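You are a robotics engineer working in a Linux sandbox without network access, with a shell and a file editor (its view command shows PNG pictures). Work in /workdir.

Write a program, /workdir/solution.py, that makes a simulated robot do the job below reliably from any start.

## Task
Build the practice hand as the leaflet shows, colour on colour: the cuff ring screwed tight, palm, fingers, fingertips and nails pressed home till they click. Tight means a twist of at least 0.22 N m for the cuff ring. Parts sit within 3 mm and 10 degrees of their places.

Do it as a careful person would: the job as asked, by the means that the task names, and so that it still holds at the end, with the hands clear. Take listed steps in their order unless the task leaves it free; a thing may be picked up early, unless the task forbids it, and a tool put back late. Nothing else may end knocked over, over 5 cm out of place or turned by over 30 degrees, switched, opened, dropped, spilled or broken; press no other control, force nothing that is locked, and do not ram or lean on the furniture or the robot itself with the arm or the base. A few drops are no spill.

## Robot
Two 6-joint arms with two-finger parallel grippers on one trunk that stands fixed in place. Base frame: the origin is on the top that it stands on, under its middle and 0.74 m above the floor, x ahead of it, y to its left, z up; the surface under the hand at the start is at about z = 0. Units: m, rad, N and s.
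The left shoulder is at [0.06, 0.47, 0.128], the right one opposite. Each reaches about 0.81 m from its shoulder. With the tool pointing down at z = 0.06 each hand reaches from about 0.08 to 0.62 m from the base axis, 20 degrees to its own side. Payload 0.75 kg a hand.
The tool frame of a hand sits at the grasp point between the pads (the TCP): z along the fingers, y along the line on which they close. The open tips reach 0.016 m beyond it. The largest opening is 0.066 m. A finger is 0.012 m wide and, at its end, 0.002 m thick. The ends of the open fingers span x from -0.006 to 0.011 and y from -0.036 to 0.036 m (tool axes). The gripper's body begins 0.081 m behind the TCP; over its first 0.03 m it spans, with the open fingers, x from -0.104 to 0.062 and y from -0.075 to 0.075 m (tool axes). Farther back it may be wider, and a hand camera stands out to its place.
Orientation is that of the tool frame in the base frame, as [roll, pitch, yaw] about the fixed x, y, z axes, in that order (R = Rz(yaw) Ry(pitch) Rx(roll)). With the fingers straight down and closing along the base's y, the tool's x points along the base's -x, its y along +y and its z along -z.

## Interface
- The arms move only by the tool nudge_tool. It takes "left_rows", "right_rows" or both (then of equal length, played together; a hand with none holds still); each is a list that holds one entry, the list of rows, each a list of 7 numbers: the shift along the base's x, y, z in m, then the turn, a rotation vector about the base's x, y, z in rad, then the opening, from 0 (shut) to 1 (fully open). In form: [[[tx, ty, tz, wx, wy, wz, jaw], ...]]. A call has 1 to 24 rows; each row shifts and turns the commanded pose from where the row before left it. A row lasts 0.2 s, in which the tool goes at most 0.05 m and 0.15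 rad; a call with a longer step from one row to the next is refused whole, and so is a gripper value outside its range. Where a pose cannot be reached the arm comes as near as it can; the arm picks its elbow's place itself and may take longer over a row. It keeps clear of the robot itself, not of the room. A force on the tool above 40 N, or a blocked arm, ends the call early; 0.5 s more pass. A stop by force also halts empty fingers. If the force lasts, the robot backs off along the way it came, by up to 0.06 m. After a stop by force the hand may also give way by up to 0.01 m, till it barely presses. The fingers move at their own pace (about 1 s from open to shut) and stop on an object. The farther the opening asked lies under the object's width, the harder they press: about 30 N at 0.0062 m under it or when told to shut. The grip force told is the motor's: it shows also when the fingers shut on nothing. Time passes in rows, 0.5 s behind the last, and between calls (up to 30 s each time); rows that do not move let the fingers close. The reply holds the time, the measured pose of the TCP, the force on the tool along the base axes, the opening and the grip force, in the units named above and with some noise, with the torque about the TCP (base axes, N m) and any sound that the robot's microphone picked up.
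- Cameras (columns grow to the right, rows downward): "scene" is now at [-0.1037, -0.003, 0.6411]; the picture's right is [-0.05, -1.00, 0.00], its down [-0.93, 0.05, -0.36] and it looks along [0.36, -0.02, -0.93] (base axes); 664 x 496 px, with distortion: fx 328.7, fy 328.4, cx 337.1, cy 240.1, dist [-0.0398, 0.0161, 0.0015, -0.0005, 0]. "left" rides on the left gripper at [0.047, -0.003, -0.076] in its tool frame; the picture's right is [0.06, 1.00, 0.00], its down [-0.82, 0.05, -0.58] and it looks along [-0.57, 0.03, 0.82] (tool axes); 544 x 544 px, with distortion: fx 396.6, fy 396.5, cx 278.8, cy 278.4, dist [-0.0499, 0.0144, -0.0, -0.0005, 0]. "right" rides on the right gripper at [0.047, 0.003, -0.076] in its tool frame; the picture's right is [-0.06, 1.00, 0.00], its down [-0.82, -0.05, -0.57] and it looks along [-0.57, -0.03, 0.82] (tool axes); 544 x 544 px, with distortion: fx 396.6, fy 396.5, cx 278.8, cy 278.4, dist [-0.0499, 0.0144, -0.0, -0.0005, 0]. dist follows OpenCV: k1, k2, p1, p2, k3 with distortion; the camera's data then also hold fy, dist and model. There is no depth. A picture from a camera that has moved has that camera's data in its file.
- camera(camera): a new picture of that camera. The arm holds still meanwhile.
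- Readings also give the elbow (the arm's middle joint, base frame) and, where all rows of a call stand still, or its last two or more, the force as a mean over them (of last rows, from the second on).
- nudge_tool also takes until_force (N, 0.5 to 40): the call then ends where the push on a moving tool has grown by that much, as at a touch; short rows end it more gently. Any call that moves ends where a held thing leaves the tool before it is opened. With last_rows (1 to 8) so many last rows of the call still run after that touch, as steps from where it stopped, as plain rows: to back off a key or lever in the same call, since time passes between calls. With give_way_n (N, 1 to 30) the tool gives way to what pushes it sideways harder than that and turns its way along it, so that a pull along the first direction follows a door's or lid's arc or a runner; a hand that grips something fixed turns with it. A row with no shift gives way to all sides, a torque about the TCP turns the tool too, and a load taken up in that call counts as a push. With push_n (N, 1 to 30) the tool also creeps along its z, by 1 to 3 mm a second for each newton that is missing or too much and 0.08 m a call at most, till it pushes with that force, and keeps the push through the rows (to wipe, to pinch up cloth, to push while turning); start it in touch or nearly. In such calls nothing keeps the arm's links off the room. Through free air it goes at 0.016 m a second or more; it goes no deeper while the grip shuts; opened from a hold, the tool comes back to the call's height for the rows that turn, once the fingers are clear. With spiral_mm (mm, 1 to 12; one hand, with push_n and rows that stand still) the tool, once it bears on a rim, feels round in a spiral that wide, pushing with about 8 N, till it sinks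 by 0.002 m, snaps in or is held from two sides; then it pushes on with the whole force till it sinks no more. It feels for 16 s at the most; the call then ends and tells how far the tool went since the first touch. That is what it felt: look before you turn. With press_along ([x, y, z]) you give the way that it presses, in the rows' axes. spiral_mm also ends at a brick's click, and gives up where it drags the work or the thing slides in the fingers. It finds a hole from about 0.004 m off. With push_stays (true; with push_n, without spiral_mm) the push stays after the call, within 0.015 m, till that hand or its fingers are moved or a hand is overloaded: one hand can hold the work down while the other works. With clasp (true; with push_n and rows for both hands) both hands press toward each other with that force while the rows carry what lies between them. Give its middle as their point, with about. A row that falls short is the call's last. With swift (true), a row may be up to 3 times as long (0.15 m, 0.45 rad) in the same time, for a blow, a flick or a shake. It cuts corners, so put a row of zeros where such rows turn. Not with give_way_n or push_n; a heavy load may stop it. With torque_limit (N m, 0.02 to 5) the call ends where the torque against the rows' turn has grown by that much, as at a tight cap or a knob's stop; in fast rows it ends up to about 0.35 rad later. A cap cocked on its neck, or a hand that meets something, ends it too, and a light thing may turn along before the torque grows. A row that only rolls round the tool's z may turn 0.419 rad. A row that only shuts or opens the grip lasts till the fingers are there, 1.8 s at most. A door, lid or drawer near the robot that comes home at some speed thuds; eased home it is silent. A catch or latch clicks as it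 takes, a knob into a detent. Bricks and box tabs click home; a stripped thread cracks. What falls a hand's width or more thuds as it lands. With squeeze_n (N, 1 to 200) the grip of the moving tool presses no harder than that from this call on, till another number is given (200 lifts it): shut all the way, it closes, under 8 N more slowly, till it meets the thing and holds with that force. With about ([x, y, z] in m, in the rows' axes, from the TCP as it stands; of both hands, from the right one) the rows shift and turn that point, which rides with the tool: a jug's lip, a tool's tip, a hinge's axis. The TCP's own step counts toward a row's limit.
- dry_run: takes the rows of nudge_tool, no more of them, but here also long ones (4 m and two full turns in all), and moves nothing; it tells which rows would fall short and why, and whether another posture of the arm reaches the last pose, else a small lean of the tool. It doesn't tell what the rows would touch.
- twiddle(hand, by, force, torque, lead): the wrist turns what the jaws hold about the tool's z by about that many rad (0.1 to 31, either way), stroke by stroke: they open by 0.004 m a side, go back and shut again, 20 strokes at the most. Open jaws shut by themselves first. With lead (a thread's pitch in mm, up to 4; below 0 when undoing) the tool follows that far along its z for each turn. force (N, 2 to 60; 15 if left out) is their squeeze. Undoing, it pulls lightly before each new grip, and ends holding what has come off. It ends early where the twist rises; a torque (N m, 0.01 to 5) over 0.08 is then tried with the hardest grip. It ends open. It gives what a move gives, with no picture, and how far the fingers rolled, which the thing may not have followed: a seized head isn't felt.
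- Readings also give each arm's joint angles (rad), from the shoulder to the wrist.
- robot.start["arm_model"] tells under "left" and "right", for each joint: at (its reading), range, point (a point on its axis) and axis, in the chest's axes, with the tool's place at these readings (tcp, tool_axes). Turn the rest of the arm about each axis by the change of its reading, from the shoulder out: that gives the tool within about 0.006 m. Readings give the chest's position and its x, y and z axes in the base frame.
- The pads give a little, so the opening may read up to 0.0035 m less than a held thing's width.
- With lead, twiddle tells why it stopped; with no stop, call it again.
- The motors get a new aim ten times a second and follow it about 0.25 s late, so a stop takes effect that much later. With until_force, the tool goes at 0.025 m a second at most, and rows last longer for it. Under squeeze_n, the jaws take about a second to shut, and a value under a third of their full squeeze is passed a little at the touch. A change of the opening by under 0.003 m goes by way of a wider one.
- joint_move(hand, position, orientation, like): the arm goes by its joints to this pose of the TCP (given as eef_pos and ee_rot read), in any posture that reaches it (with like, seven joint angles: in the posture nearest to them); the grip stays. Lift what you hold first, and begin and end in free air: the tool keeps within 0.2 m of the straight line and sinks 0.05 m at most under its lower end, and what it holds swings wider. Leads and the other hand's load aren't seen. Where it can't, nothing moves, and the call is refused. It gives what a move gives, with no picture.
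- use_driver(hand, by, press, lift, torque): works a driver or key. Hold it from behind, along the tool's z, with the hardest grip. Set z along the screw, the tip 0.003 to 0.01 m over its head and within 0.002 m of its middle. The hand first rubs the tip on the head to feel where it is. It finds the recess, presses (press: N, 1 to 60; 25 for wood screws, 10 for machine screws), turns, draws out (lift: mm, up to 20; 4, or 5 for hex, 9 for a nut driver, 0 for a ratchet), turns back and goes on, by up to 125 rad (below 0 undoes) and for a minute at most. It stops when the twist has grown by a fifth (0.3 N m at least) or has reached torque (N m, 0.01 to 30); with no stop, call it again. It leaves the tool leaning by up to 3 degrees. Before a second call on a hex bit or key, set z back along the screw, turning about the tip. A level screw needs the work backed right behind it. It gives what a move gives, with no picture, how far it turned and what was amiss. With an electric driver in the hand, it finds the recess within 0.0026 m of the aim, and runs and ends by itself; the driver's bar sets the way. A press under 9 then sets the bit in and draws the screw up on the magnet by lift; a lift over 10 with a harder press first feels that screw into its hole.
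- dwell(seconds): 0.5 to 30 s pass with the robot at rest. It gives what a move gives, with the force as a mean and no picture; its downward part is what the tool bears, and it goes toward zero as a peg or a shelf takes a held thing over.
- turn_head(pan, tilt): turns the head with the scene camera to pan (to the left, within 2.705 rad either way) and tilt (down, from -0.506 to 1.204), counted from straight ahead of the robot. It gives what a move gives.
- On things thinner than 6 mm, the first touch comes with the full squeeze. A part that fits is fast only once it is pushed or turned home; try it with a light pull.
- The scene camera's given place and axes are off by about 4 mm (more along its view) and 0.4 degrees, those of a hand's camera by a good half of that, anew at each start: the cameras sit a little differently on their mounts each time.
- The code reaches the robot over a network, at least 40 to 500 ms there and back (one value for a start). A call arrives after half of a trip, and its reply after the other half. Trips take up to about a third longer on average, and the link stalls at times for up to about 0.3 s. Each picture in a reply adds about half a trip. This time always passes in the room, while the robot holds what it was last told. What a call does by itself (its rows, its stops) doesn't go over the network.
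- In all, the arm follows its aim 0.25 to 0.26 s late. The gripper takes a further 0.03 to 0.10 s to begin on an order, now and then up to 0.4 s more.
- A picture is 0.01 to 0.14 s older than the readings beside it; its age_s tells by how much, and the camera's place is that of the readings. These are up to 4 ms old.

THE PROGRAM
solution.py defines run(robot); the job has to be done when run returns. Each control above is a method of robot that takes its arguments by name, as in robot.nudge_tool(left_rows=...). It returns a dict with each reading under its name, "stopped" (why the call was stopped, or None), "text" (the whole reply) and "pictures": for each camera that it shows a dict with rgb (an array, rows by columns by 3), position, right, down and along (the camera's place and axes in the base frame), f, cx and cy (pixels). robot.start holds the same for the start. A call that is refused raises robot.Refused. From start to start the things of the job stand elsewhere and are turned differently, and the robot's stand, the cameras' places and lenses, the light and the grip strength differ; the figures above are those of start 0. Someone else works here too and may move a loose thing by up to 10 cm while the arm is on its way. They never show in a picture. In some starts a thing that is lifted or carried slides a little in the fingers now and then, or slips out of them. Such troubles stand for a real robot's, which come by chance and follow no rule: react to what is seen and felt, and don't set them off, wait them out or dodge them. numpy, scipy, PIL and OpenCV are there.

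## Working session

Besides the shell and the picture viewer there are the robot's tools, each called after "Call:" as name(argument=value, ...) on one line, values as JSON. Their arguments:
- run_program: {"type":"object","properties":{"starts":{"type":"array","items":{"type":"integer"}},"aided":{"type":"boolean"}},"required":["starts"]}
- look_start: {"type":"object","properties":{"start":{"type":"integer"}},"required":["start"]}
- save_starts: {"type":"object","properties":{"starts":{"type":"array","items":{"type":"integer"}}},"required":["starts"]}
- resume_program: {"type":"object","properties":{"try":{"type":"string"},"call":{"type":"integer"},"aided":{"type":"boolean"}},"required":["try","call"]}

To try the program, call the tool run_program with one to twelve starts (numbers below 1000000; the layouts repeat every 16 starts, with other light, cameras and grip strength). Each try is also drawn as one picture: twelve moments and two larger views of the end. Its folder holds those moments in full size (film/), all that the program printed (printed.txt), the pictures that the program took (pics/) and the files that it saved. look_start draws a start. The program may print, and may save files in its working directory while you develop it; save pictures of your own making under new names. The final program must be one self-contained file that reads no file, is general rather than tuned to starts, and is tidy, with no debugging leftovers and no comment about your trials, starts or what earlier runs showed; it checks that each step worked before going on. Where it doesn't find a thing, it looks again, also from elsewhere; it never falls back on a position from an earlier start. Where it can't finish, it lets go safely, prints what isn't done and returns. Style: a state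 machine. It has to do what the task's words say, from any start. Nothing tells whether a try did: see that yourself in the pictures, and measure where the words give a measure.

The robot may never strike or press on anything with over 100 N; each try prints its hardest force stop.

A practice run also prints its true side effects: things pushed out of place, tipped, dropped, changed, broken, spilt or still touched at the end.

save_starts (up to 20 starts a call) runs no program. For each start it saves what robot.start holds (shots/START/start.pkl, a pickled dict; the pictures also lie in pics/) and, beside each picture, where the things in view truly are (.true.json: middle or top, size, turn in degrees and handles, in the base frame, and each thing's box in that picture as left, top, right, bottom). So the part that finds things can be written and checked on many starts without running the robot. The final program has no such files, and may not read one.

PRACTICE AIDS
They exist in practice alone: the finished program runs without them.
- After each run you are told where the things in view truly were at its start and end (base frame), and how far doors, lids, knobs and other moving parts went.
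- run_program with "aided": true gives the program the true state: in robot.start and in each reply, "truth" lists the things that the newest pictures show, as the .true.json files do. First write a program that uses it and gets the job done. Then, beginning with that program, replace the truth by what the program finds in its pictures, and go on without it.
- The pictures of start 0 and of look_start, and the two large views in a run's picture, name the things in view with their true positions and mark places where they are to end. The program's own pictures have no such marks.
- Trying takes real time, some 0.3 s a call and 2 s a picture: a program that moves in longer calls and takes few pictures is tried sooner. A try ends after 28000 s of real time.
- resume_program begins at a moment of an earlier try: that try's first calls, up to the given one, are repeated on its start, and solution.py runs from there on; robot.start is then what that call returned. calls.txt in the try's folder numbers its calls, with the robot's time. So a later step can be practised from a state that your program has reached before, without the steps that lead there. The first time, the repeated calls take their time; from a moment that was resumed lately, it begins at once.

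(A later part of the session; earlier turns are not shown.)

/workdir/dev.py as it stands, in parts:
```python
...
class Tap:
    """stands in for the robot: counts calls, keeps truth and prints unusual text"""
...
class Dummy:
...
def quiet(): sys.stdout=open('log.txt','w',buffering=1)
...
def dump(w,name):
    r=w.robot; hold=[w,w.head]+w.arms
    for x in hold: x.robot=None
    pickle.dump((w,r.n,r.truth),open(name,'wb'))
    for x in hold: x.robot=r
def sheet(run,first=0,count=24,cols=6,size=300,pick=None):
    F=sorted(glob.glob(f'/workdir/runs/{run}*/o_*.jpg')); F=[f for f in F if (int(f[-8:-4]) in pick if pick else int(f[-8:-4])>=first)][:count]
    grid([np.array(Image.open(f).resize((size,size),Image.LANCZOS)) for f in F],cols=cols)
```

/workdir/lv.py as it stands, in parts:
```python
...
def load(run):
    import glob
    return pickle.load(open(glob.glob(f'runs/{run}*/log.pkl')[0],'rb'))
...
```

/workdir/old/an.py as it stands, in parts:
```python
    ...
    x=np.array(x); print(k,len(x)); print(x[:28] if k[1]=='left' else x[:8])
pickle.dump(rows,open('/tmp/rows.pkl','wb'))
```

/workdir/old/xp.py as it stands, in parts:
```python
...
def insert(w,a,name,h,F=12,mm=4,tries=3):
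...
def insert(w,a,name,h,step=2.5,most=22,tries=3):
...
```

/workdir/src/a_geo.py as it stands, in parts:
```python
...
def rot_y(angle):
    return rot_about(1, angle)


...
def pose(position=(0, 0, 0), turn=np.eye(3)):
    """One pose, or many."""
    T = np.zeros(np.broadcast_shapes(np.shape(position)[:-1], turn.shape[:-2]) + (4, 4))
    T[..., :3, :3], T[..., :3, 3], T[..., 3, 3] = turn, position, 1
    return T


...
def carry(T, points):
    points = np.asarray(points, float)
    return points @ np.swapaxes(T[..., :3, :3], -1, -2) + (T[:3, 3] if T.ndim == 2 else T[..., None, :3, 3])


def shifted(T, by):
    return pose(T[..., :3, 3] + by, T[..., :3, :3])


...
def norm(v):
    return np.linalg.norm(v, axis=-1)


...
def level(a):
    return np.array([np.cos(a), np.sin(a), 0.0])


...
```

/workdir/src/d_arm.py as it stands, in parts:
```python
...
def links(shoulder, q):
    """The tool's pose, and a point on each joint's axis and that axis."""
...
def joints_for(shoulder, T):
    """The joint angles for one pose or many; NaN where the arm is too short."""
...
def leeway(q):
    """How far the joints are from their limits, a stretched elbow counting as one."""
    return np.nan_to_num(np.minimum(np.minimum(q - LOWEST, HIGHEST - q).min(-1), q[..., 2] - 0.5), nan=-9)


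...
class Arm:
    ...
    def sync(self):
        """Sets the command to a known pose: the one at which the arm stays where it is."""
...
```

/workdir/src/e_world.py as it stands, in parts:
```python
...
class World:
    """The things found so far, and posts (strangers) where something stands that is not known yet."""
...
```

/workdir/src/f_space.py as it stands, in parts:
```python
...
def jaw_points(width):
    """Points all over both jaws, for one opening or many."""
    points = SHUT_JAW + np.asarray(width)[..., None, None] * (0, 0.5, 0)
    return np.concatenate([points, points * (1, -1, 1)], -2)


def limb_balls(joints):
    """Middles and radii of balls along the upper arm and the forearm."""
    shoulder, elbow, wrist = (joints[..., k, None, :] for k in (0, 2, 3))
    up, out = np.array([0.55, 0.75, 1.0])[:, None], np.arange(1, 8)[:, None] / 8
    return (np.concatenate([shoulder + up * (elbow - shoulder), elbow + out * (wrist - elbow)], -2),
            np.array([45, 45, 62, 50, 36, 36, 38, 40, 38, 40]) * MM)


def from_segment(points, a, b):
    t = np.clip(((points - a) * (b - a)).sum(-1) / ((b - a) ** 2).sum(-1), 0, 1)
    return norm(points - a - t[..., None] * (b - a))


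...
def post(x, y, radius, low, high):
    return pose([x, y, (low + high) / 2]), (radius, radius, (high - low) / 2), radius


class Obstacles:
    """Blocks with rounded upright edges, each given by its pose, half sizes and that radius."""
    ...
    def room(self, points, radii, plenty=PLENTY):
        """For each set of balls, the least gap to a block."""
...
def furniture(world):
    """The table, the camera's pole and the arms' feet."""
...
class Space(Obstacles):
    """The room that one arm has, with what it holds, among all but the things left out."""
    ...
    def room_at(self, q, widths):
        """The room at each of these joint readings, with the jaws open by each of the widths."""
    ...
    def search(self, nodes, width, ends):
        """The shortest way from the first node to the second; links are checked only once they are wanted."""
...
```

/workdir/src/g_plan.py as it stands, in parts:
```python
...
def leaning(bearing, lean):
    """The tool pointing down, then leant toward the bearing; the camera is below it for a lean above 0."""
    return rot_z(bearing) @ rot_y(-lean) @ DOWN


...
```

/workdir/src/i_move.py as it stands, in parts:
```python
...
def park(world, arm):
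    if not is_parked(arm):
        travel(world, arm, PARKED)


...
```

```bash
cd /workdir; cut -c1-200 runs/026_start7/log.txt | tail -32; grep -v "^(" runs/026_start10/log.txt | cut -c1-170
```

```text
  recognise 34 [ 0.31 -0.34  0.02] 0.015 ('purple nail', np.float64(0.32), np.float64(-0.02), 93) 0.6s
  recognise 38 [ 0.29 -0.21  0.02] 0.008 ('blue nail', np.float64(0.31), np.float64(-0.04), 92) 0.5s
  recognise 41 [ 0.28 -0.19  0.02] 0.009 ('blue nail', np.float64(0.3), np.float64(-0.1), 105) 0.6s
  recognise 43 [ 0.39 -0.32  0.02] 0.089 ('green finger', np.float64(0.29), np.float64(-0.0), 87) 2.5s
  recognise 45 [ 0.3  -0.37  0.02] 0.015 ('yellow nail', np.float64(0.33), np.float64(-0.02), 108) 0.6s
  recognise 45 [ 0.39 -0.3   0.02] 0.077 ('wrist', np.float64(0.43), np.float64(-0.0), 94) 2.9s
  recognise 48 [ 0.1  -0.34  0.02] 0.030 ('yellow nail', np.float64(0.35), np.float64(-0.06), 97) 0.7s
  recognise 50 [ 0.05 -0.1   0.02] 0.021 ('yellow tip', np.float64(0.86), np.float64(-0.02), 2) 1.5s
  look 50 r ok |yellow tip m0.70 n253 d[-0.6, 1.0, -5.0, -2.6, -0.6, -0.6]
   [51 nudge_tool] right hand out of reach, approached as far as the arm can: row 7 (row 7: the arm would meet the robot's body; short by 0.02 m and 0.052 rad)
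   [53 nudge_tool] right hand out of reach, approached as far as the arm can: row 1 (row 1: the arm would meet the robot's body; short by 0.025 m and 0.087 rad)
   [55 nudge_tool] right hand out of reach, approached as far as the arm can: row 1 (row 1: the arm would meet the robot's body; short by 0.027 m and 0.087 rad)
Traceback (most recent call last):
  File "solution.py", line 10, in run
    S=Survey(w); S.run(); dump(w,'world.pkl'); msg='missing %s'%S.missing()
                 ~~~~~^^
  File "/workdir/src/j_survey.py", line 39, in run
    self.follow_up(lambda: self.blobs(scene))
    ~~~~~~~~~~~~~~^^^^^^^^^^^^^^^^^^^^^^^^^^^
  File "/workdir/src/j_survey.py", line 145, in follow_up
    self.examine(blob)
    ~~~~~~~~~~~~^^^^^^
  File "/workdir/src/j_survey.py", line 151, in examine
    view = self.glance(seen.point + UP * 0.25 * max(seen.length - 0.05, 0), np.clip(2.2 * seen.length, 0.15, 0.24))
  File "/workdir/src/j_survey.py", line 25, in glance
    view = look_at(self.world, point, distance, shun=[*before, *shun], leave_out=leave_out)
  File "/workdir/src/i_move.py", line 73, in look_at
    travel(world, arm, q, jaw=1.0)
    ~~~~~~^^^^^^^^^^^^^^^^^^^^^^^^
  File "/workdir/src/i_move.py", line 28, in travel
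    raise Trouble(f"the {arm.side} arm does not get where it should")
dev.Trouble: the right arm does not get where it should
  look 9 l ok |base m0.78 n430 d[5.4, 15.4, -2.2, 1.2, 2.7, 15.0]
  RESPIN 9 base [-0.22 -0.09  0.17  0.11  0.01 40.81]
  look 9 l ok |base m0.84 n428 d[0.0, -0.0, 0.1, 0.1, 0.0, -0.1]
  look 11 l ok |base m0.91 n389 d[-2.8, 0.9, -0.5, 0.0, 0.1, 0.2]
  look 15 r ok |red nail m0.69 n64 d[-2.1, -0.9, -0.5, -0.7, 0.8, -1.7]
  look 17 r ok |green nail m0.65 n60 d[-0.1, -0.3, -0.6, -0.1, 0.3, -2.2]
  look 20 r ok |blue nail m0.89 n69 d[0.8, 1.3, 1.2, -0.4, -0.4, -0.5]
  look 22 r ok |purple nail m0.76 n67 d[1.9, -0.0, 0.3, -0.3, -0.3, 0.1]
  look 24 r ok |yellow nail m0.85 n51 d[0.9, 0.7, 0.4, 0.1, -0.4, 0.2]
  recognise 26 [ 0.02 -0.17  0.02] 0.035 ('ring', np.float64(1.08), np.float64(-0.9), 1) 1.1s
  look 26 r ok |ring m0.86 n275 d[-0.1, -0.1, -0.5, 0.0, -0.4, 1.0]
  recognise 28 [ 0.11 -0.05  0.02] 0.024 ('blue finger', np.float64(1.08), np.float64(-0.1), 0) 1.2s
  look 28 r ok |blue finger m0.85 n209 d[0.0, 0.0, -0.2, 0.0, 0.1, -0.3]
  recognise 30 [0.16 0.01 0.02] 0.022 ('blue tip', np.float64(1.07), np.float64(-0.15), 1) 1.1s
  look 30 r ok |blue tip m0.83 n176 d[0.0, 0.0, -0.4, 0.1, -0.0, 0.3]
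  recognise 32 [0.13 0.06 0.02] 0.025 ('yellow finger', np.float64(1.0), np.float64(-0.23), 0) 1.1s
  look 32 r ok |yellow finger m0.78 n217 d[0.0, -0.1, 1.1, 0.1, -0.1, -0.4]
  recognise 34 [0.1  0.18 0.02] 0.040 ('wrist', np.float64(0.51), np.float64(-0.01), 1) 1.2s
  recognise 39 [0.12 0.3  0.02] 0.025 ('green finger', np.float64(1.06), np.float64(-0.07), 0) 1.1s
  look 39 l ok |green finger m0.83 n222 d[0.0, -0.0, 0.5, 0.1, 0.2, -0.7]
  recognise 41 [0.2  0.38 0.02] 0.022 ('yellow tip', np.float64(0.98), np.float64(-0.04), 0) 0.9s
  look 41 l ok |yellow tip m0.77 n225 d[0.2, 0.0, -0.1, -0.1, 0.0, 0.1]
  recognise 44 [0.34 0.42 0.02] 0.023 ('red finger', np.float64(0.98), np.float64(-0.2), 0) 1.1s
  look 44 l ok |red finger m0.72 n200 d[0.1, -0.0, 0.1, -0.0, -0.1, -0.1]
  recognise 46 [0.36 0.27 0.02] 0.020 ('purple tip', np.float64(1.06), np.float64(-0.19), 0) 1.0s
  look 46 l ok |purple tip m0.81 n165 d[-0.1, 0.2, -0.3, -0.1, 0.0, 0.0]
  recognise 48 [0.42 0.25 0.02] 0.023 ('red tip', np.float64(1.07), np.float64(-0.12), 0) 1.0s
  look 48 l ok |red tip m0.83 n184 d[0.1, -0.0, -0.0, -0.0, 0.0, 0.1]
  recognise 50 [0.34 0.16 0.02] 0.023 ('green tip', np.float64(1.06), np.float64(-0.06), 1) 1.1s
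  look 50 l ok |green tip m0.80 n227 d[0.1, -0.1, 0.2, 0.1, 0.1, -0.3]
  recognise 52 [0.24 0.24 0.02] 0.022 ('purple finger', np.float64(1.03), np.float64(-0.33), 0) 1.1s
  look 52 l ok |purple finger m0.77 n191 d[-0.1, -0.0, 0.2, -0.1, -0.0, -0.9]
  recognise 56 [ 0.36 -0.3   0.02] 0.086 ('palm', np.float64(0.96), np.float64(-0.68), 95) 1.5s
  look 56 r ok |palm m0.73 n190 d[-0.0, -0.2, 0.6, -0.2, 0.1, -0.0]
  recognise 60 [0.11 0.19 0.02] 0.040 ('wrist', np.float64(1.08), np.float64(-0.13), 0) 0.9s
  look 60 l ok |wrist m0.80 n265 d[-0.0, -0.0, -0.2, 0.0, 0.0, 0.0]
strangers [] head [ 9.95  6.84 -5.16 -0.24  0.15 -0.32]
```

```bash
cd /workdir; cut -c1-170 runs/026_start7/log.txt | head -24; grep -v "^(" runs/026_start3/log.txt | grep -v "look.* ok" | cut -c1-170; python3 -c "
from dev import *
sheet('026_start7',0,12,6,300)"; ls runs/026_start7/pics | head -30 | tr '\n' ' '
```

```text
  look 9 l ok |base m0.80 n396 d[8.3, -8.3, -1.6, -1.1, -1.9, -20.6]
  RESPIN 9 base [ -0.04  -0.03   0.12   0.09  -0.02 -83.25]
  look 9 l ok |base m0.84 n399 d[-0.0, -0.0, 0.1, 0.0, -0.0, 0.1]
  look 11 l ok |base m0.79 n400 d[-2.1, 1.9, -2.8, 0.1, 0.3, -0.2]
  look 14 r ok |green nail m0.59 n50 d[-1.0, 39.3, 5.6, 1.9, -0.5, 2.8]
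  recognise 34 [ 0.42 -0.32  0.02] 0.108 ('palm', np.float64(0.14), np.float64(-0.01), 92) 1.8s
  recognise 34 [ 0.31 -0.34  0.02] 0.015 ('purple nail', np.float64(0.32), np.float64(-0.02), 93) 0.6s
  recognise 38 [ 0.29 -0.21  0.02] 0.008 ('blue nail', np.float64(0.31), np.float64(-0.04), 92) 0.5s
  recognise 41 [ 0.28 -0.19  0.02] 0.009 ('blue nail', np.float64(0.3), np.float64(-0.1), 105) 0.6s
  recognise 43 [ 0.39 -0.32  0.02] 0.089 ('green finger', np.float64(0.29), np.float64(-0.0), 87) 2.5s
  recognise 45 [ 0.3  -0.37  0.02] 0.015 ('yellow nail', np.float64(0.33), np.float64(-0.02), 108) 0.6s
  recognise 45 [ 0.39 -0.3   0.02] 0.077 ('wrist', np.float64(0.43), np.float64(-0.0), 94) 2.9s
  recognise 48 [ 0.1  -0.34  0.02] 0.030 ('yellow nail', np.float64(0.35), np.float64(-0.06), 97) 0.7s
  recognise 50 [ 0.05 -0.1   0.02] 0.021 ('yellow tip', np.float64(0.86), np.float64(-0.02), 2) 1.5s
  look 50 r ok |yellow tip m0.70 n253 d[-0.6, 1.0, -5.0, -2.6, -0.6, -0.6]
   [51 nudge_tool] right hand out of reach, approached as far as the arm can: row 7 (row 7: the arm would meet the robot's body; short by 0.02 m and 0.052 rad)
   [53 nudge_tool] right hand out of reach, approached as far as the arm can: row 1 (row 1: the arm would meet the robot's body; short by 0.025 m and 0.087 rad)
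   [55 nudge_tool] right hand out of reach, approached as far as the arm can: row 1 (row 1: the arm would meet the robot's body; short by 0.027 m and 0.087 rad)
Traceback (most recent call last):
  File "solution.py", line 10, in run
    S=Survey(w); S.run(); dump(w,'world.pkl'); msg='missing %s'%S.missing()
                 ~~~~~^^
  File "/workdir/src/j_survey.py", line 39, in run
    self.follow_up(lambda: self.blobs(scene))
strangers [] head [-7.41 -1.63  0.29  0.01  0.24  0.1 ]
000_left.json 000_left.png 000_right.json 000_right.png 000_scene.json 000_scene.png 001_left.json 001_left.png 003_right.json 003_right.png 008_scene.json 008_scene.png 011_left.json 011_left.png 014_left.json 014_left.png 018_right.json 018_right.png 020_right.json 020_right.png 023_right.json 023_right.png 025_right.json 025_right.png 027_right.json 027_right.png 031_right.json 031_right.png 034_right.json 034_right.png 
```

View /workdir/v/m.png

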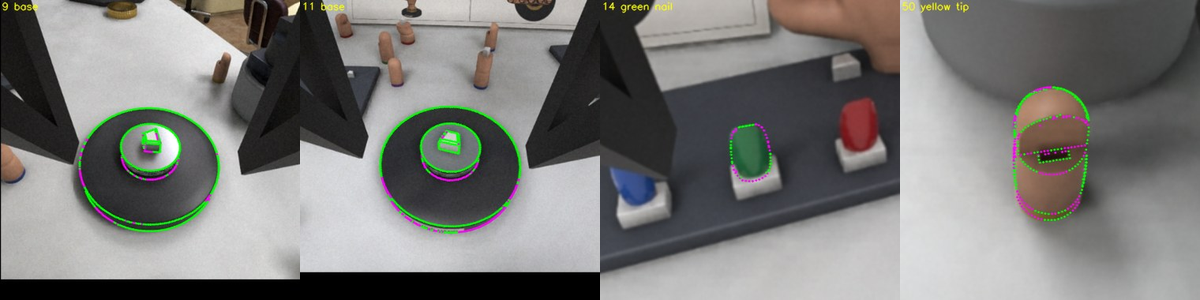

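```bash
cd /workdir; cp solution.py old/survey_run.py; cat > solution.py <<'E'
import sys; sys.path.insert(0,'/workdir')
from dev import *
def run(robot):
    quiet(); r=Tap(robot); w=World(r); rng=np.random.default_rng(int(abs(robot.start['right_eef_pos'][0])*1e4)); log=[]
    for a in w.arms: a.sync()
    w.strangers=[(pose([.3,0,.06]),(.25,.36,.06),0)]
    for a in sorted(w.arms,key=lambda a:-abs(a.T[1,3])): park(w,a)
    w.strangers=[]
    for a in w.arms:
        s=np.sign(a.shoulder[1]); sp=Space(w,a); n=0; T0=links(a.shoulder,a.aim)[0]
        while n<150:
            R=leaning(rng.uniform(0,6.28),rng.uniform(-15,62)*DEG)
            if n%3:
                b=rng.uniform(-1,2)*s; E=pose(level(b)*rng.uniform(-.04,.1)+[0,0,rng.uniform(.03,.27)],R); S=shifted(E,.18*level(np.clip(b*s,-.2,1.3)*s))
            else:
                b=rng.uniform(-2.4,.6)*s; E=pose(a.shoulder*[1,1,0]+level(b)*rng.uniform(.03,.15)+[0,0,rng.uniform(.02,.2)],R); S=shifted(E,.18*level(b))
            P=np.array([shifted(S,(E[:3,3]-S[:3,3])*k/13) for k in range(14)]); q=joints_for(a.shoulder,P)
            good=(leeway(q)>0)&(np.abs(q-q[0]).max(1)<1.5); m=14 if good.all() else good.argmin()
            if m<7 or sp.room_at(q[:1],[.04])[0]<.015: continue
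            way=np.r_[links(a.shoulder,np.linspace(a.aim,q[0],11))[0],P[1:m]]
            rows=[list(map(float,np.r_[gap(B,A),.6])) for A,B in zip(way,way[1:])]
            try: d=robot.dry_run(**{a.side+'_rows':[rows]})
            except robot.Refused as e: print(e); n+=1; continue
            log.append((a.side,a.shoulder,way[1:],d['text'])); n+=1
    pickle.dump((log,robot.start),open('dry.pkl','wb'))
    sys.stdout=sys.__stdout__; print(len(log))
E
```

```text
(no output)
```

Call:
run_program(starts=[0], aided=true)

```text
start 0: the program ran to its end; ended at 23 s after 304 calls; force stops 0; side effects: none; picture: runs/027_start0/film.png
truly, at the start (base frame, m): practice hand base middle [0.161, -0.006, 0.019], turned 76.0 degrees; wrist piece middle [0.105, 0.125, 0.025], turned 120.0 degrees; cuff ring middle [0.31, -0.044, 0.008], turned 93.0 degrees; palm piece middle [0.065, -0.289, 0.055], turned -166.0 degrees; red-banded finger middle [0.054, 0.218, 0.019], turned 170.0 degrees; red-banded fingertip middle [0.148, 0.193, 0.018], turned -58.0 degrees; red nail tip middle [0.229, -0.234, 0.03], turned -88.0 degrees; yellow-banded finger middle [0.263, 0.134, 0.035], turned 67.0 degrees; yellow-banded fingertip middle [0.199, 0.234, 0.03], turned -155.0 degrees; yellow nail tip middle [0.232, -0.33, 0.03], turned -88.0 degrees; green-banded finger middle [0.35, 0.019, 0.027], turned 103.0 degrees; green-banded fingertip middle [0.348, 0.207, 0.022], turned 138.0 degrees; green nail tip middle [0.228, -0.186, 0.03], turned -88.0 degrees; blue-banded finger middle [0.374, 0.389, 0.026], turned 104.0 degrees; blue-banded fingertip middle [0.351, 0.058, 0.021], turned 96.0 degrees; blue nail tip middle [0.226, -0.138, 0.03], turned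 -88.0 degrees
truly, at the end (base frame, m): practice hand base middle [0.161, -0.006, 0.019], turned 76.0 degrees; wrist piece middle [0.105, 0.125, 0.025], turned 120.0 degrees; cuff ring middle [0.31, -0.044, 0.008], turned 93.0 degrees; palm piece middle [0.065, -0.289, 0.055], turned -166.0 degrees; red-banded finger middle [0.054, 0.218, 0.019], turned 170.0 degrees; red-banded fingertip middle [0.148, 0.193, 0.018], turned -58.0 degrees; red nail tip middle [0.229, -0.234, 0.03], turned -88.0 degrees; yellow-banded finger middle [0.263, 0.134, 0.035], turned 67.0 degrees; yellow-banded fingertip middle [0.199, 0.234, 0.03], turned -155.0 degrees; yellow nail tip middle [0.232, -0.33, 0.03], turned -88.0 degrees; green-banded finger middle [0.35, 0.019, 0.027], turned 103.0 degrees; green-banded fingertip middle [0.348, 0.207, 0.022], turned 138.0 degrees; green nail tip middle [0.228, -0.186, 0.03], turned -88.0 degrees; blue-banded finger middle [0.374, 0.389, 0.026], turned 104.0 degrees; blue-banded fingertip middle [0.351, 0.058, 0.021], turned 96.0 degrees; blue nail tip middle [0.226, -0.138, 0.03], turned -88.0 degrees
300
```

```bash
cd /workdir; cat > t2.py <<'E'
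from dev import *
log,start=pickle.load(open('runs/027_start0/dry.pkl','rb')); w=World(Dummy(start)); A={a.side:a for a in w.arms}
print(Counter(re.sub(r'[0-9.]+','N',t)[:150] for *_,t in log).most_common(8))
rows=[]
for side,sh,way,text in log:
    a=A[side]; m=re.search(r'\(row (\d+): ([^;]*); short by ([0-9.]+) m',text)
    k=int(m.group(1))-1 if m else len(way)-1
    if m and k<10: print('early',k,m.group(2)); continue
    T=way[k]
    if m: d=way[k-1][:3,3]-T[:3,3]; T=shifted(T,d/norm(d)*float(m.group(3)))
    q=joints_for(sh,T); sp=Space(w,a); q=q[None]
    TT,J,_=links(sh,q); P=Obstacles(furniture(w)[1:3]); F=Obstacles(furniture(w)[3:]); mid,rad=limb_balls(J)
    def parts(O): return [O.room(carry(TT,GRIPPER[:,:3]),GRIPPER[:,3],.1)[0],O.room(carry(TT,jaw_points(.04)),0,.1)[0],O.room(mid,rad,.1)[0]]
    balls=carry(TT,GRIPPER[:-3,:3]); own=(np.minimum(from_segment(balls,J[:,0,None],J[:,2,None])-.045,from_segment(balls,J[:,2,None],J[:,3,None])-.036)-GRIPPER[:-3,3]).min()
    rows.append((m.group(2)[:30] if m else 'ok',norm(T[:2,3])<.2,np.array(parts(P)+parts(F)+[own,T[2,3]])*1e3,T,side))
for pole in (True,False):
  for why in set(r[0] for r in rows):
    X=np.array([r[2] for r in rows if r[0]==why and r[1]==pole])
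    if len(X):
        least=X[:,:7].min(1); print(pole,why,len(X),'least room pct',np.percentile(least,[0,10,50,90,100]))
        if why!='ok': print(X[np.argsort(-least)[:14]].round(0))
pickle.dump(rows,open('/tmp/rows.pkl','wb'))
E
python3 t2.py
```

```text
[('every row is in reach', 89), ("left hand would fall short: row N, N (row N: the arm would meet the robot's body; short by N m and N rad; no clear posture reaches the last pose from ", 30), ("right hand would fall short: row N (row N: the arm would meet the robot's body; short by N m and N rad; no clear posture reaches the last pose from he", 18), ("left hand would fall short: row N (row N: the arm would meet the robot's body; short by N m and N rad; no clear posture reaches the last pose from her", 16), ("right hand would fall short: row N, N, N, N, N, N (row N: the arm would meet the robot's body; short by N m and N rad; no clear posture reaches the la", 16), ("right hand would fall short: row N, N (row N: the arm would meet the robot's body; short by N m and N rad; no clear posture reaches the last pose from", 15), ("right hand would fall short: row N, N, N, N, N (row N: the arm would meet the robot's body; short by N m and N rad; no clear posture reaches the last ", 13), ("left hand would fall short: row N, N, N, N, N, N (row N: the arm would meet the robot's body; short by N m and N rad; no clear posture reaches the las", 12)]
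True ok 60 least room pct [-11.05   0.21  19.58  20.34  20.34]
True the arm would meet the robot's 140 least room pct [-19.78  -0.99  12.07  20.34  20.34]
[[ 55.  29. 100. 100. 100.  79.  20. 154.]
 [ 21.  33. 100. 100. 100.  66.  20. 177.]
 [ 50.  34. 100. 100. 100.  64.  20. 104.]
 [ 65.  27. 100. 100. 100.  80.  20. 139.]
 [ 31.  30. 100. 100. 100.  85.  20. 256.]
 [ 23.  24. 100. 100. 100.  85.  20. 201.]
 [ 31.  22. 100. 100. 100.  84.  20. 153.]
 [ 21.  30. 100. 100. 100.  77.  20. 157.]
 [ 80.  22. 100. 100. 100.  81.  20. 127.]
 [ 46.  29. 100. 100. 100.  69.  20. 108.]
 [ 53.  31. 100. 100. 100.  86.  20. 249.]
 [ 22.  30. 100. 100. 100.  71.  20. 229.]
 [ 20.  93. 100. 100. 100.  80.  20. 179.]
 [ 59.  26. 100. 100. 100.  85.  20. 219.]]
False ok 29 least room pct [-21.66 -12.56   7.31  20.34  20.34]
False the arm would meet the robot's 71 least room pct [-33.79 -19.46   0.91  20.34  20.34]
[[100. 100. 100.  21.  45.  76.  20.  45.]
 [100. 100. 100.  24.  47.  82.  20.  49.]
 [100. 100. 100.  40.  28.  84.  20.  53.]
 [100. 100. 100.  23.  42.  70.  20.  34.]
 [100. 100. 100.  21.  40.  80.  20.  68.]
 [100. 100. 100.  26.  38.  56.  20.  37.]
 [100. 100. 100.  24.  32.  83.  20.  54.]
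 [100. 100. 100.  26.  50.  84.  20.  54.]
 [100. 100. 100.  25.  23.  73.  20. 102.]
 [100. 100. 100.  34.  45.  86.  20.  48.]
 [100. 100. 100.  20.  38.  84.  20.  48.]
 [100. 100. 100.  20.  48.  76.  20.  53.]
 [100. 100. 100.  51.  37.  86.  19.  49.]
 [100. 100. 100.  31.  24.  79.  19. 107.]]
```

```bash
cd /workdir; cat > t2.py <<'E'
from dev import *
rows=pickle.load(open('/tmp/rows.pkl','rb')); log,start=pickle.load(open('runs/027_start0/dry.pkl','rb')); w=World(Dummy(start))
from scipy.optimize import minimize
def dist(T,O): return min(O.room(carry(T[None],GRIPPER[:,:3]),GRIPPER[:,3],.15)[0],O.room(carry(T[None],jaw_points(.04)),0,.15)[0])
B=[r for r in rows if r[1] and r[0]!='ok']; K=[r for r in rows if r[1] and r[0]=='ok']
P=Obstacles(furniture(w)[1:3])
# closest point on hand to pole
X=[]
for r in B:
    T=r[3]; pts=np.r_[np.c_[carry(T,GRIPPER[:,:3]),GRIPPER[:,3]],np.c_[carry(T,jaw_points(.04)),np.zeros(120)]]
    d=P.room(pts[:,None,:3],0,.3)-pts[:,3]; k=d.argmin(); X.append(np.r_[pts[k,:3],d[k],k>=len(GRIPPER),carry(inv(T),pts[k,:3])])
X=np.array(X)*1e3
for lo,hi in ((0,50),(50,100),(100,130),(130,170),(170,220),(220,280),(280,450)):
    for j in (0,1000):
        s=(X[:,2]>=lo)&(X[:,2]<hi)&(X[:,4]==j)
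        if s.any(): print(lo,hi,'jaw' if j else 'body',s.sum(),np.sort(X[s,3]).round().astype(int).tolist())
print(X[np.argsort(-X[:,3])[:12]].round())
F=Obstacles(furniture(w)[3:]); X=[]
for r in rows:
    if r[1] or r[0]=='ok': continue
    T=r[3]; pts=np.r_[np.c_[carry(T,GRIPPER[:,:3]),GRIPPER[:,3]],np.c_[carry(T,jaw_points(.04)),np.zeros(120)]]
    d=F.room(pts[:,None,:3],0,.3)-pts[:,3]; k=d.argmin(); s=np.sign(T[1,3]); X.append(np.r_[(pts[k,:3]*[1,s,1]-[.06,.47,0]),d[k],k>=len(GRIPPER),carry(inv(T),pts[k,:3])])
X=np.array(X)*1e3; print(X[np.argsort(-X[:,3])[:26]].round())
E
python3 t2.py
```

```text
0 50 jaw 4 [4, 7, 9, 10]
50 100 body 1 [3]
50 100 jaw 32 [-2, 3, 5, 7, 9, 9, 9, 10, 10, 10, 11, 11, 12, 12, 12, 12, 12, 13, 13, 13, 14, 15, 15, 16, 18, 18, 18, 18, 19, 27, 29, 34]
100 130 body 3 [-20, -1, 48]
100 130 jaw 4 [4, 22, 27, 29]
130 170 body 13 [-10, 0, 1, 4, 5, 7, 10, 11, 11, 11, 12, 12, 16]
130 170 jaw 9 [3, 7, 10, 13, 16, 19, 21, 22, 29]
170 220 body 15 [-11, -11, -7, 4, 10, 10, 11, 11, 12, 12, 14, 17, 19, 20, 20]
170 220 jaw 2 [19, 26]
220 280 body 29 [-11, -9, -3, 4, 6, 8, 9, 10, 12, 14, 15, 15, 16, 17, 17, 17, 17, 17, 18, 19, 20, 20, 21, 21, 22, 23, 26, 26, 28]
220 280 jaw 2 [30, 31]
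280 450 body 26 [-7, 0, 1, 2, 7, 11, 12, 14, 15, 15, 15, 16, 16, 17, 17, 17, 18, 19, 20, 20, 20, 22, 23, 26, 27, 39]
[[  84.  -29.  102.   48.    0.   13.   62.  -98.]
 [ -24.  -49.  357.   39.    0.   -0.    0. -195.]
 [  43.   -3.   90.   34. 1000.    7.  -22.   16.]
 [ -13.    6.  236.   31. 1000.    8.  -24.   10.]
 [ -28.   25.  255.   30. 1000.   12.  -33.  -10.]
 [  16.    6.  147.   29. 1000.   11.   30.   -3.]
 [  35.   12.   94.   29. 1000.   -3.  -22.   16.]
 [  18.   34.  108.   29. 1000.   -5.   24.   10.]
 [  -1.  -46.  260.   28.    0.    0.    0. -195.]
 [  22.    0.  129.   27. 1000.   -3.  -22.   16.]
 [ -50.   44.  328.   27.    0.  -17.  -62.  -98.]
 [  11.   62.   74.   27. 1000.    7.   22.   16.]]
[[ -36. -133.   47.   41. 1000.    7.  -22.   16.]
 [ 120.   73.   38.   37. 1000.   -3.  -22.   16.]
 [ -87.  -82.   93.   36. 1000.    8.   24.   10.]
 [-102.  -89.   81.   36. 1000.   13.  -33.  -10.]
 [ -82.  -99.   48.   34. 1000.    7.  -22.   16.]
 [ 106.   -3.  118.   34. 1000.  -12.  -33.  -10.]
 [  89.   84.  140.   34.    0.  -17.   62.  -98.]
 [ 101.   78.   40.   28. 1000.    7.  -22.   16.]
 [ -94.  -66.  106.   26.    0.   52.    0.  -83.]
 [ 109.   32.  151.   26.    0.  -17.   62.  -98.]
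 [  -9.  -95.  165.   24. 1000.  -26.   50.  -52.]
 [  93.  -62.  148.   24.    0.  -17.   62.  -98.]
 [  81.  -76.  169.   24.    0.  -89.   11. -101.]
 [ 111.   10.  129.   23.    0.   13.  -62.  -98.]
 [  94.    9.  158.   23. 1000.  -26.  -50.  -52.]
 [  95.  -53.  167.   21.    0.   13.  -62.  -98.]
 [ 104.  -31.  139.   21.    0.  -17.  -62.  -98.]
 [ -15. -107.  148.   20.    0.  -17.  -62.  -98.]
 [  68.  -83.  133.   20.    0.   13.  -62.  -98.]
 [  62.  -78.  178.   18.    0.   52.    0.  -83.]
 [  12.  -83.  179.   18. 1000.    8.  -24.   10.]
 [  73.   11.  180.   15. 1000.    7.   22.   16.]
 [  38.  -95.  169.   15.    0.   13.   62.  -98.]
 [  86.    9.  148.   14. 1000.  -26.  -50.  -52.]
 [  18.  -99.  158.   13.    0.   13.   62.  -98.]
 [  92.  -22.  165.   11.    0.   52.    0.  -83.]]
```

```bash
cd /workdir; cat > t2.py <<'E'
from dev import *
rows=pickle.load(open('/tmp/rows.pkl','rb')); log,start=pickle.load(open('runs/027_start0/dry.pkl','rb')); w=World(Dummy(start))
from scipy.optimize import least_squares
def dist(T,O): return np.minimum(O.room(carry(T,GRIPPER[:,:3]),GRIPPER[:,3],.08),O.room(carry(T,jaw_points(.04)),0,.08))
B=np.array([r[3] for r in rows if r[1] and r[0]!='ok']); K=np.array([r[3] for r in rows if r[1] and r[0]=='ok'])
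def O(p): p=p*MM; return Obstacles([(pose([p[0],0,.25],rot_y(-p[1]*1e3*DEG)),(p[2],p[2],.42),p[2]),post(p[5],0,p[3],0,p[4]),post(0,0,p[6],0,.05)])
p=np.array([-75,19.9,40,50,110,0,56.])
s=least_squares(lambda p:np.r_[dist(B,O(p))*1e3,np.minimum(dist(K,O(p)),0)*1e3],p,loss='soft_l1',f_scale=4,diff_step=.01,x_scale=[5,1,5,5,5,5,5]); print(s.x)
print(np.percentile(dist(B,O(s.x))*1e3,[0,5,25,50,75,90,95,100]),np.sort(dist(K,O(s.x))*1e3)[:10])
B=np.array([r[3] for r in rows if not r[1] and r[0]!='ok']); K=np.array([r[3] for r in rows if not r[1] and r[0]=='ok'])
def O(p): p=p*MM; return Obstacles([b for y in (-.47,.47) for b in [post(.06,y,p[0],0,p[1]),post(.06,y,p[2],0,p[3]),(pose([-.06,y,p[5]/2]),(.09,p[4],p[5]/2),.01)]])
p=np.array([115,40,85,180,60,75.])
s=least_squares(lambda p:np.r_[dist(B,O(p))*1e3,np.minimum(dist(K,O(p)),0)*1e3],p,loss='soft_l1',f_scale=4,diff_step=.01); print(s.x)
print(np.percentile(dist(B,O(s.x))*1e3,[0,5,25,50,75,90,95,100]),np.sort(dist(K,O(s.x))*1e3)[:10])
E
python3 t2.py
```

```text
[-49.61  18.65  18.24  38.43  94.81   6.39  62.92]
[-19.55  -7.64  -2.96   0.12   3.24   9.65  12.59  29.29] [-6.9  -6.58 -5.47 -3.59 -1.77 -1.09 -0.8  -0.5  -0.48  0.37]
[122.14  89.7   47.71 169.31  83.73  70.69]
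[-15.35 -12.22  -3.16   0.53   2.44   8.92  16.91  28.2 ] [-22.14 -10.68  -7.83  -1.14  -0.29  -0.17   1.82   2.42   4.14   4.92]
```

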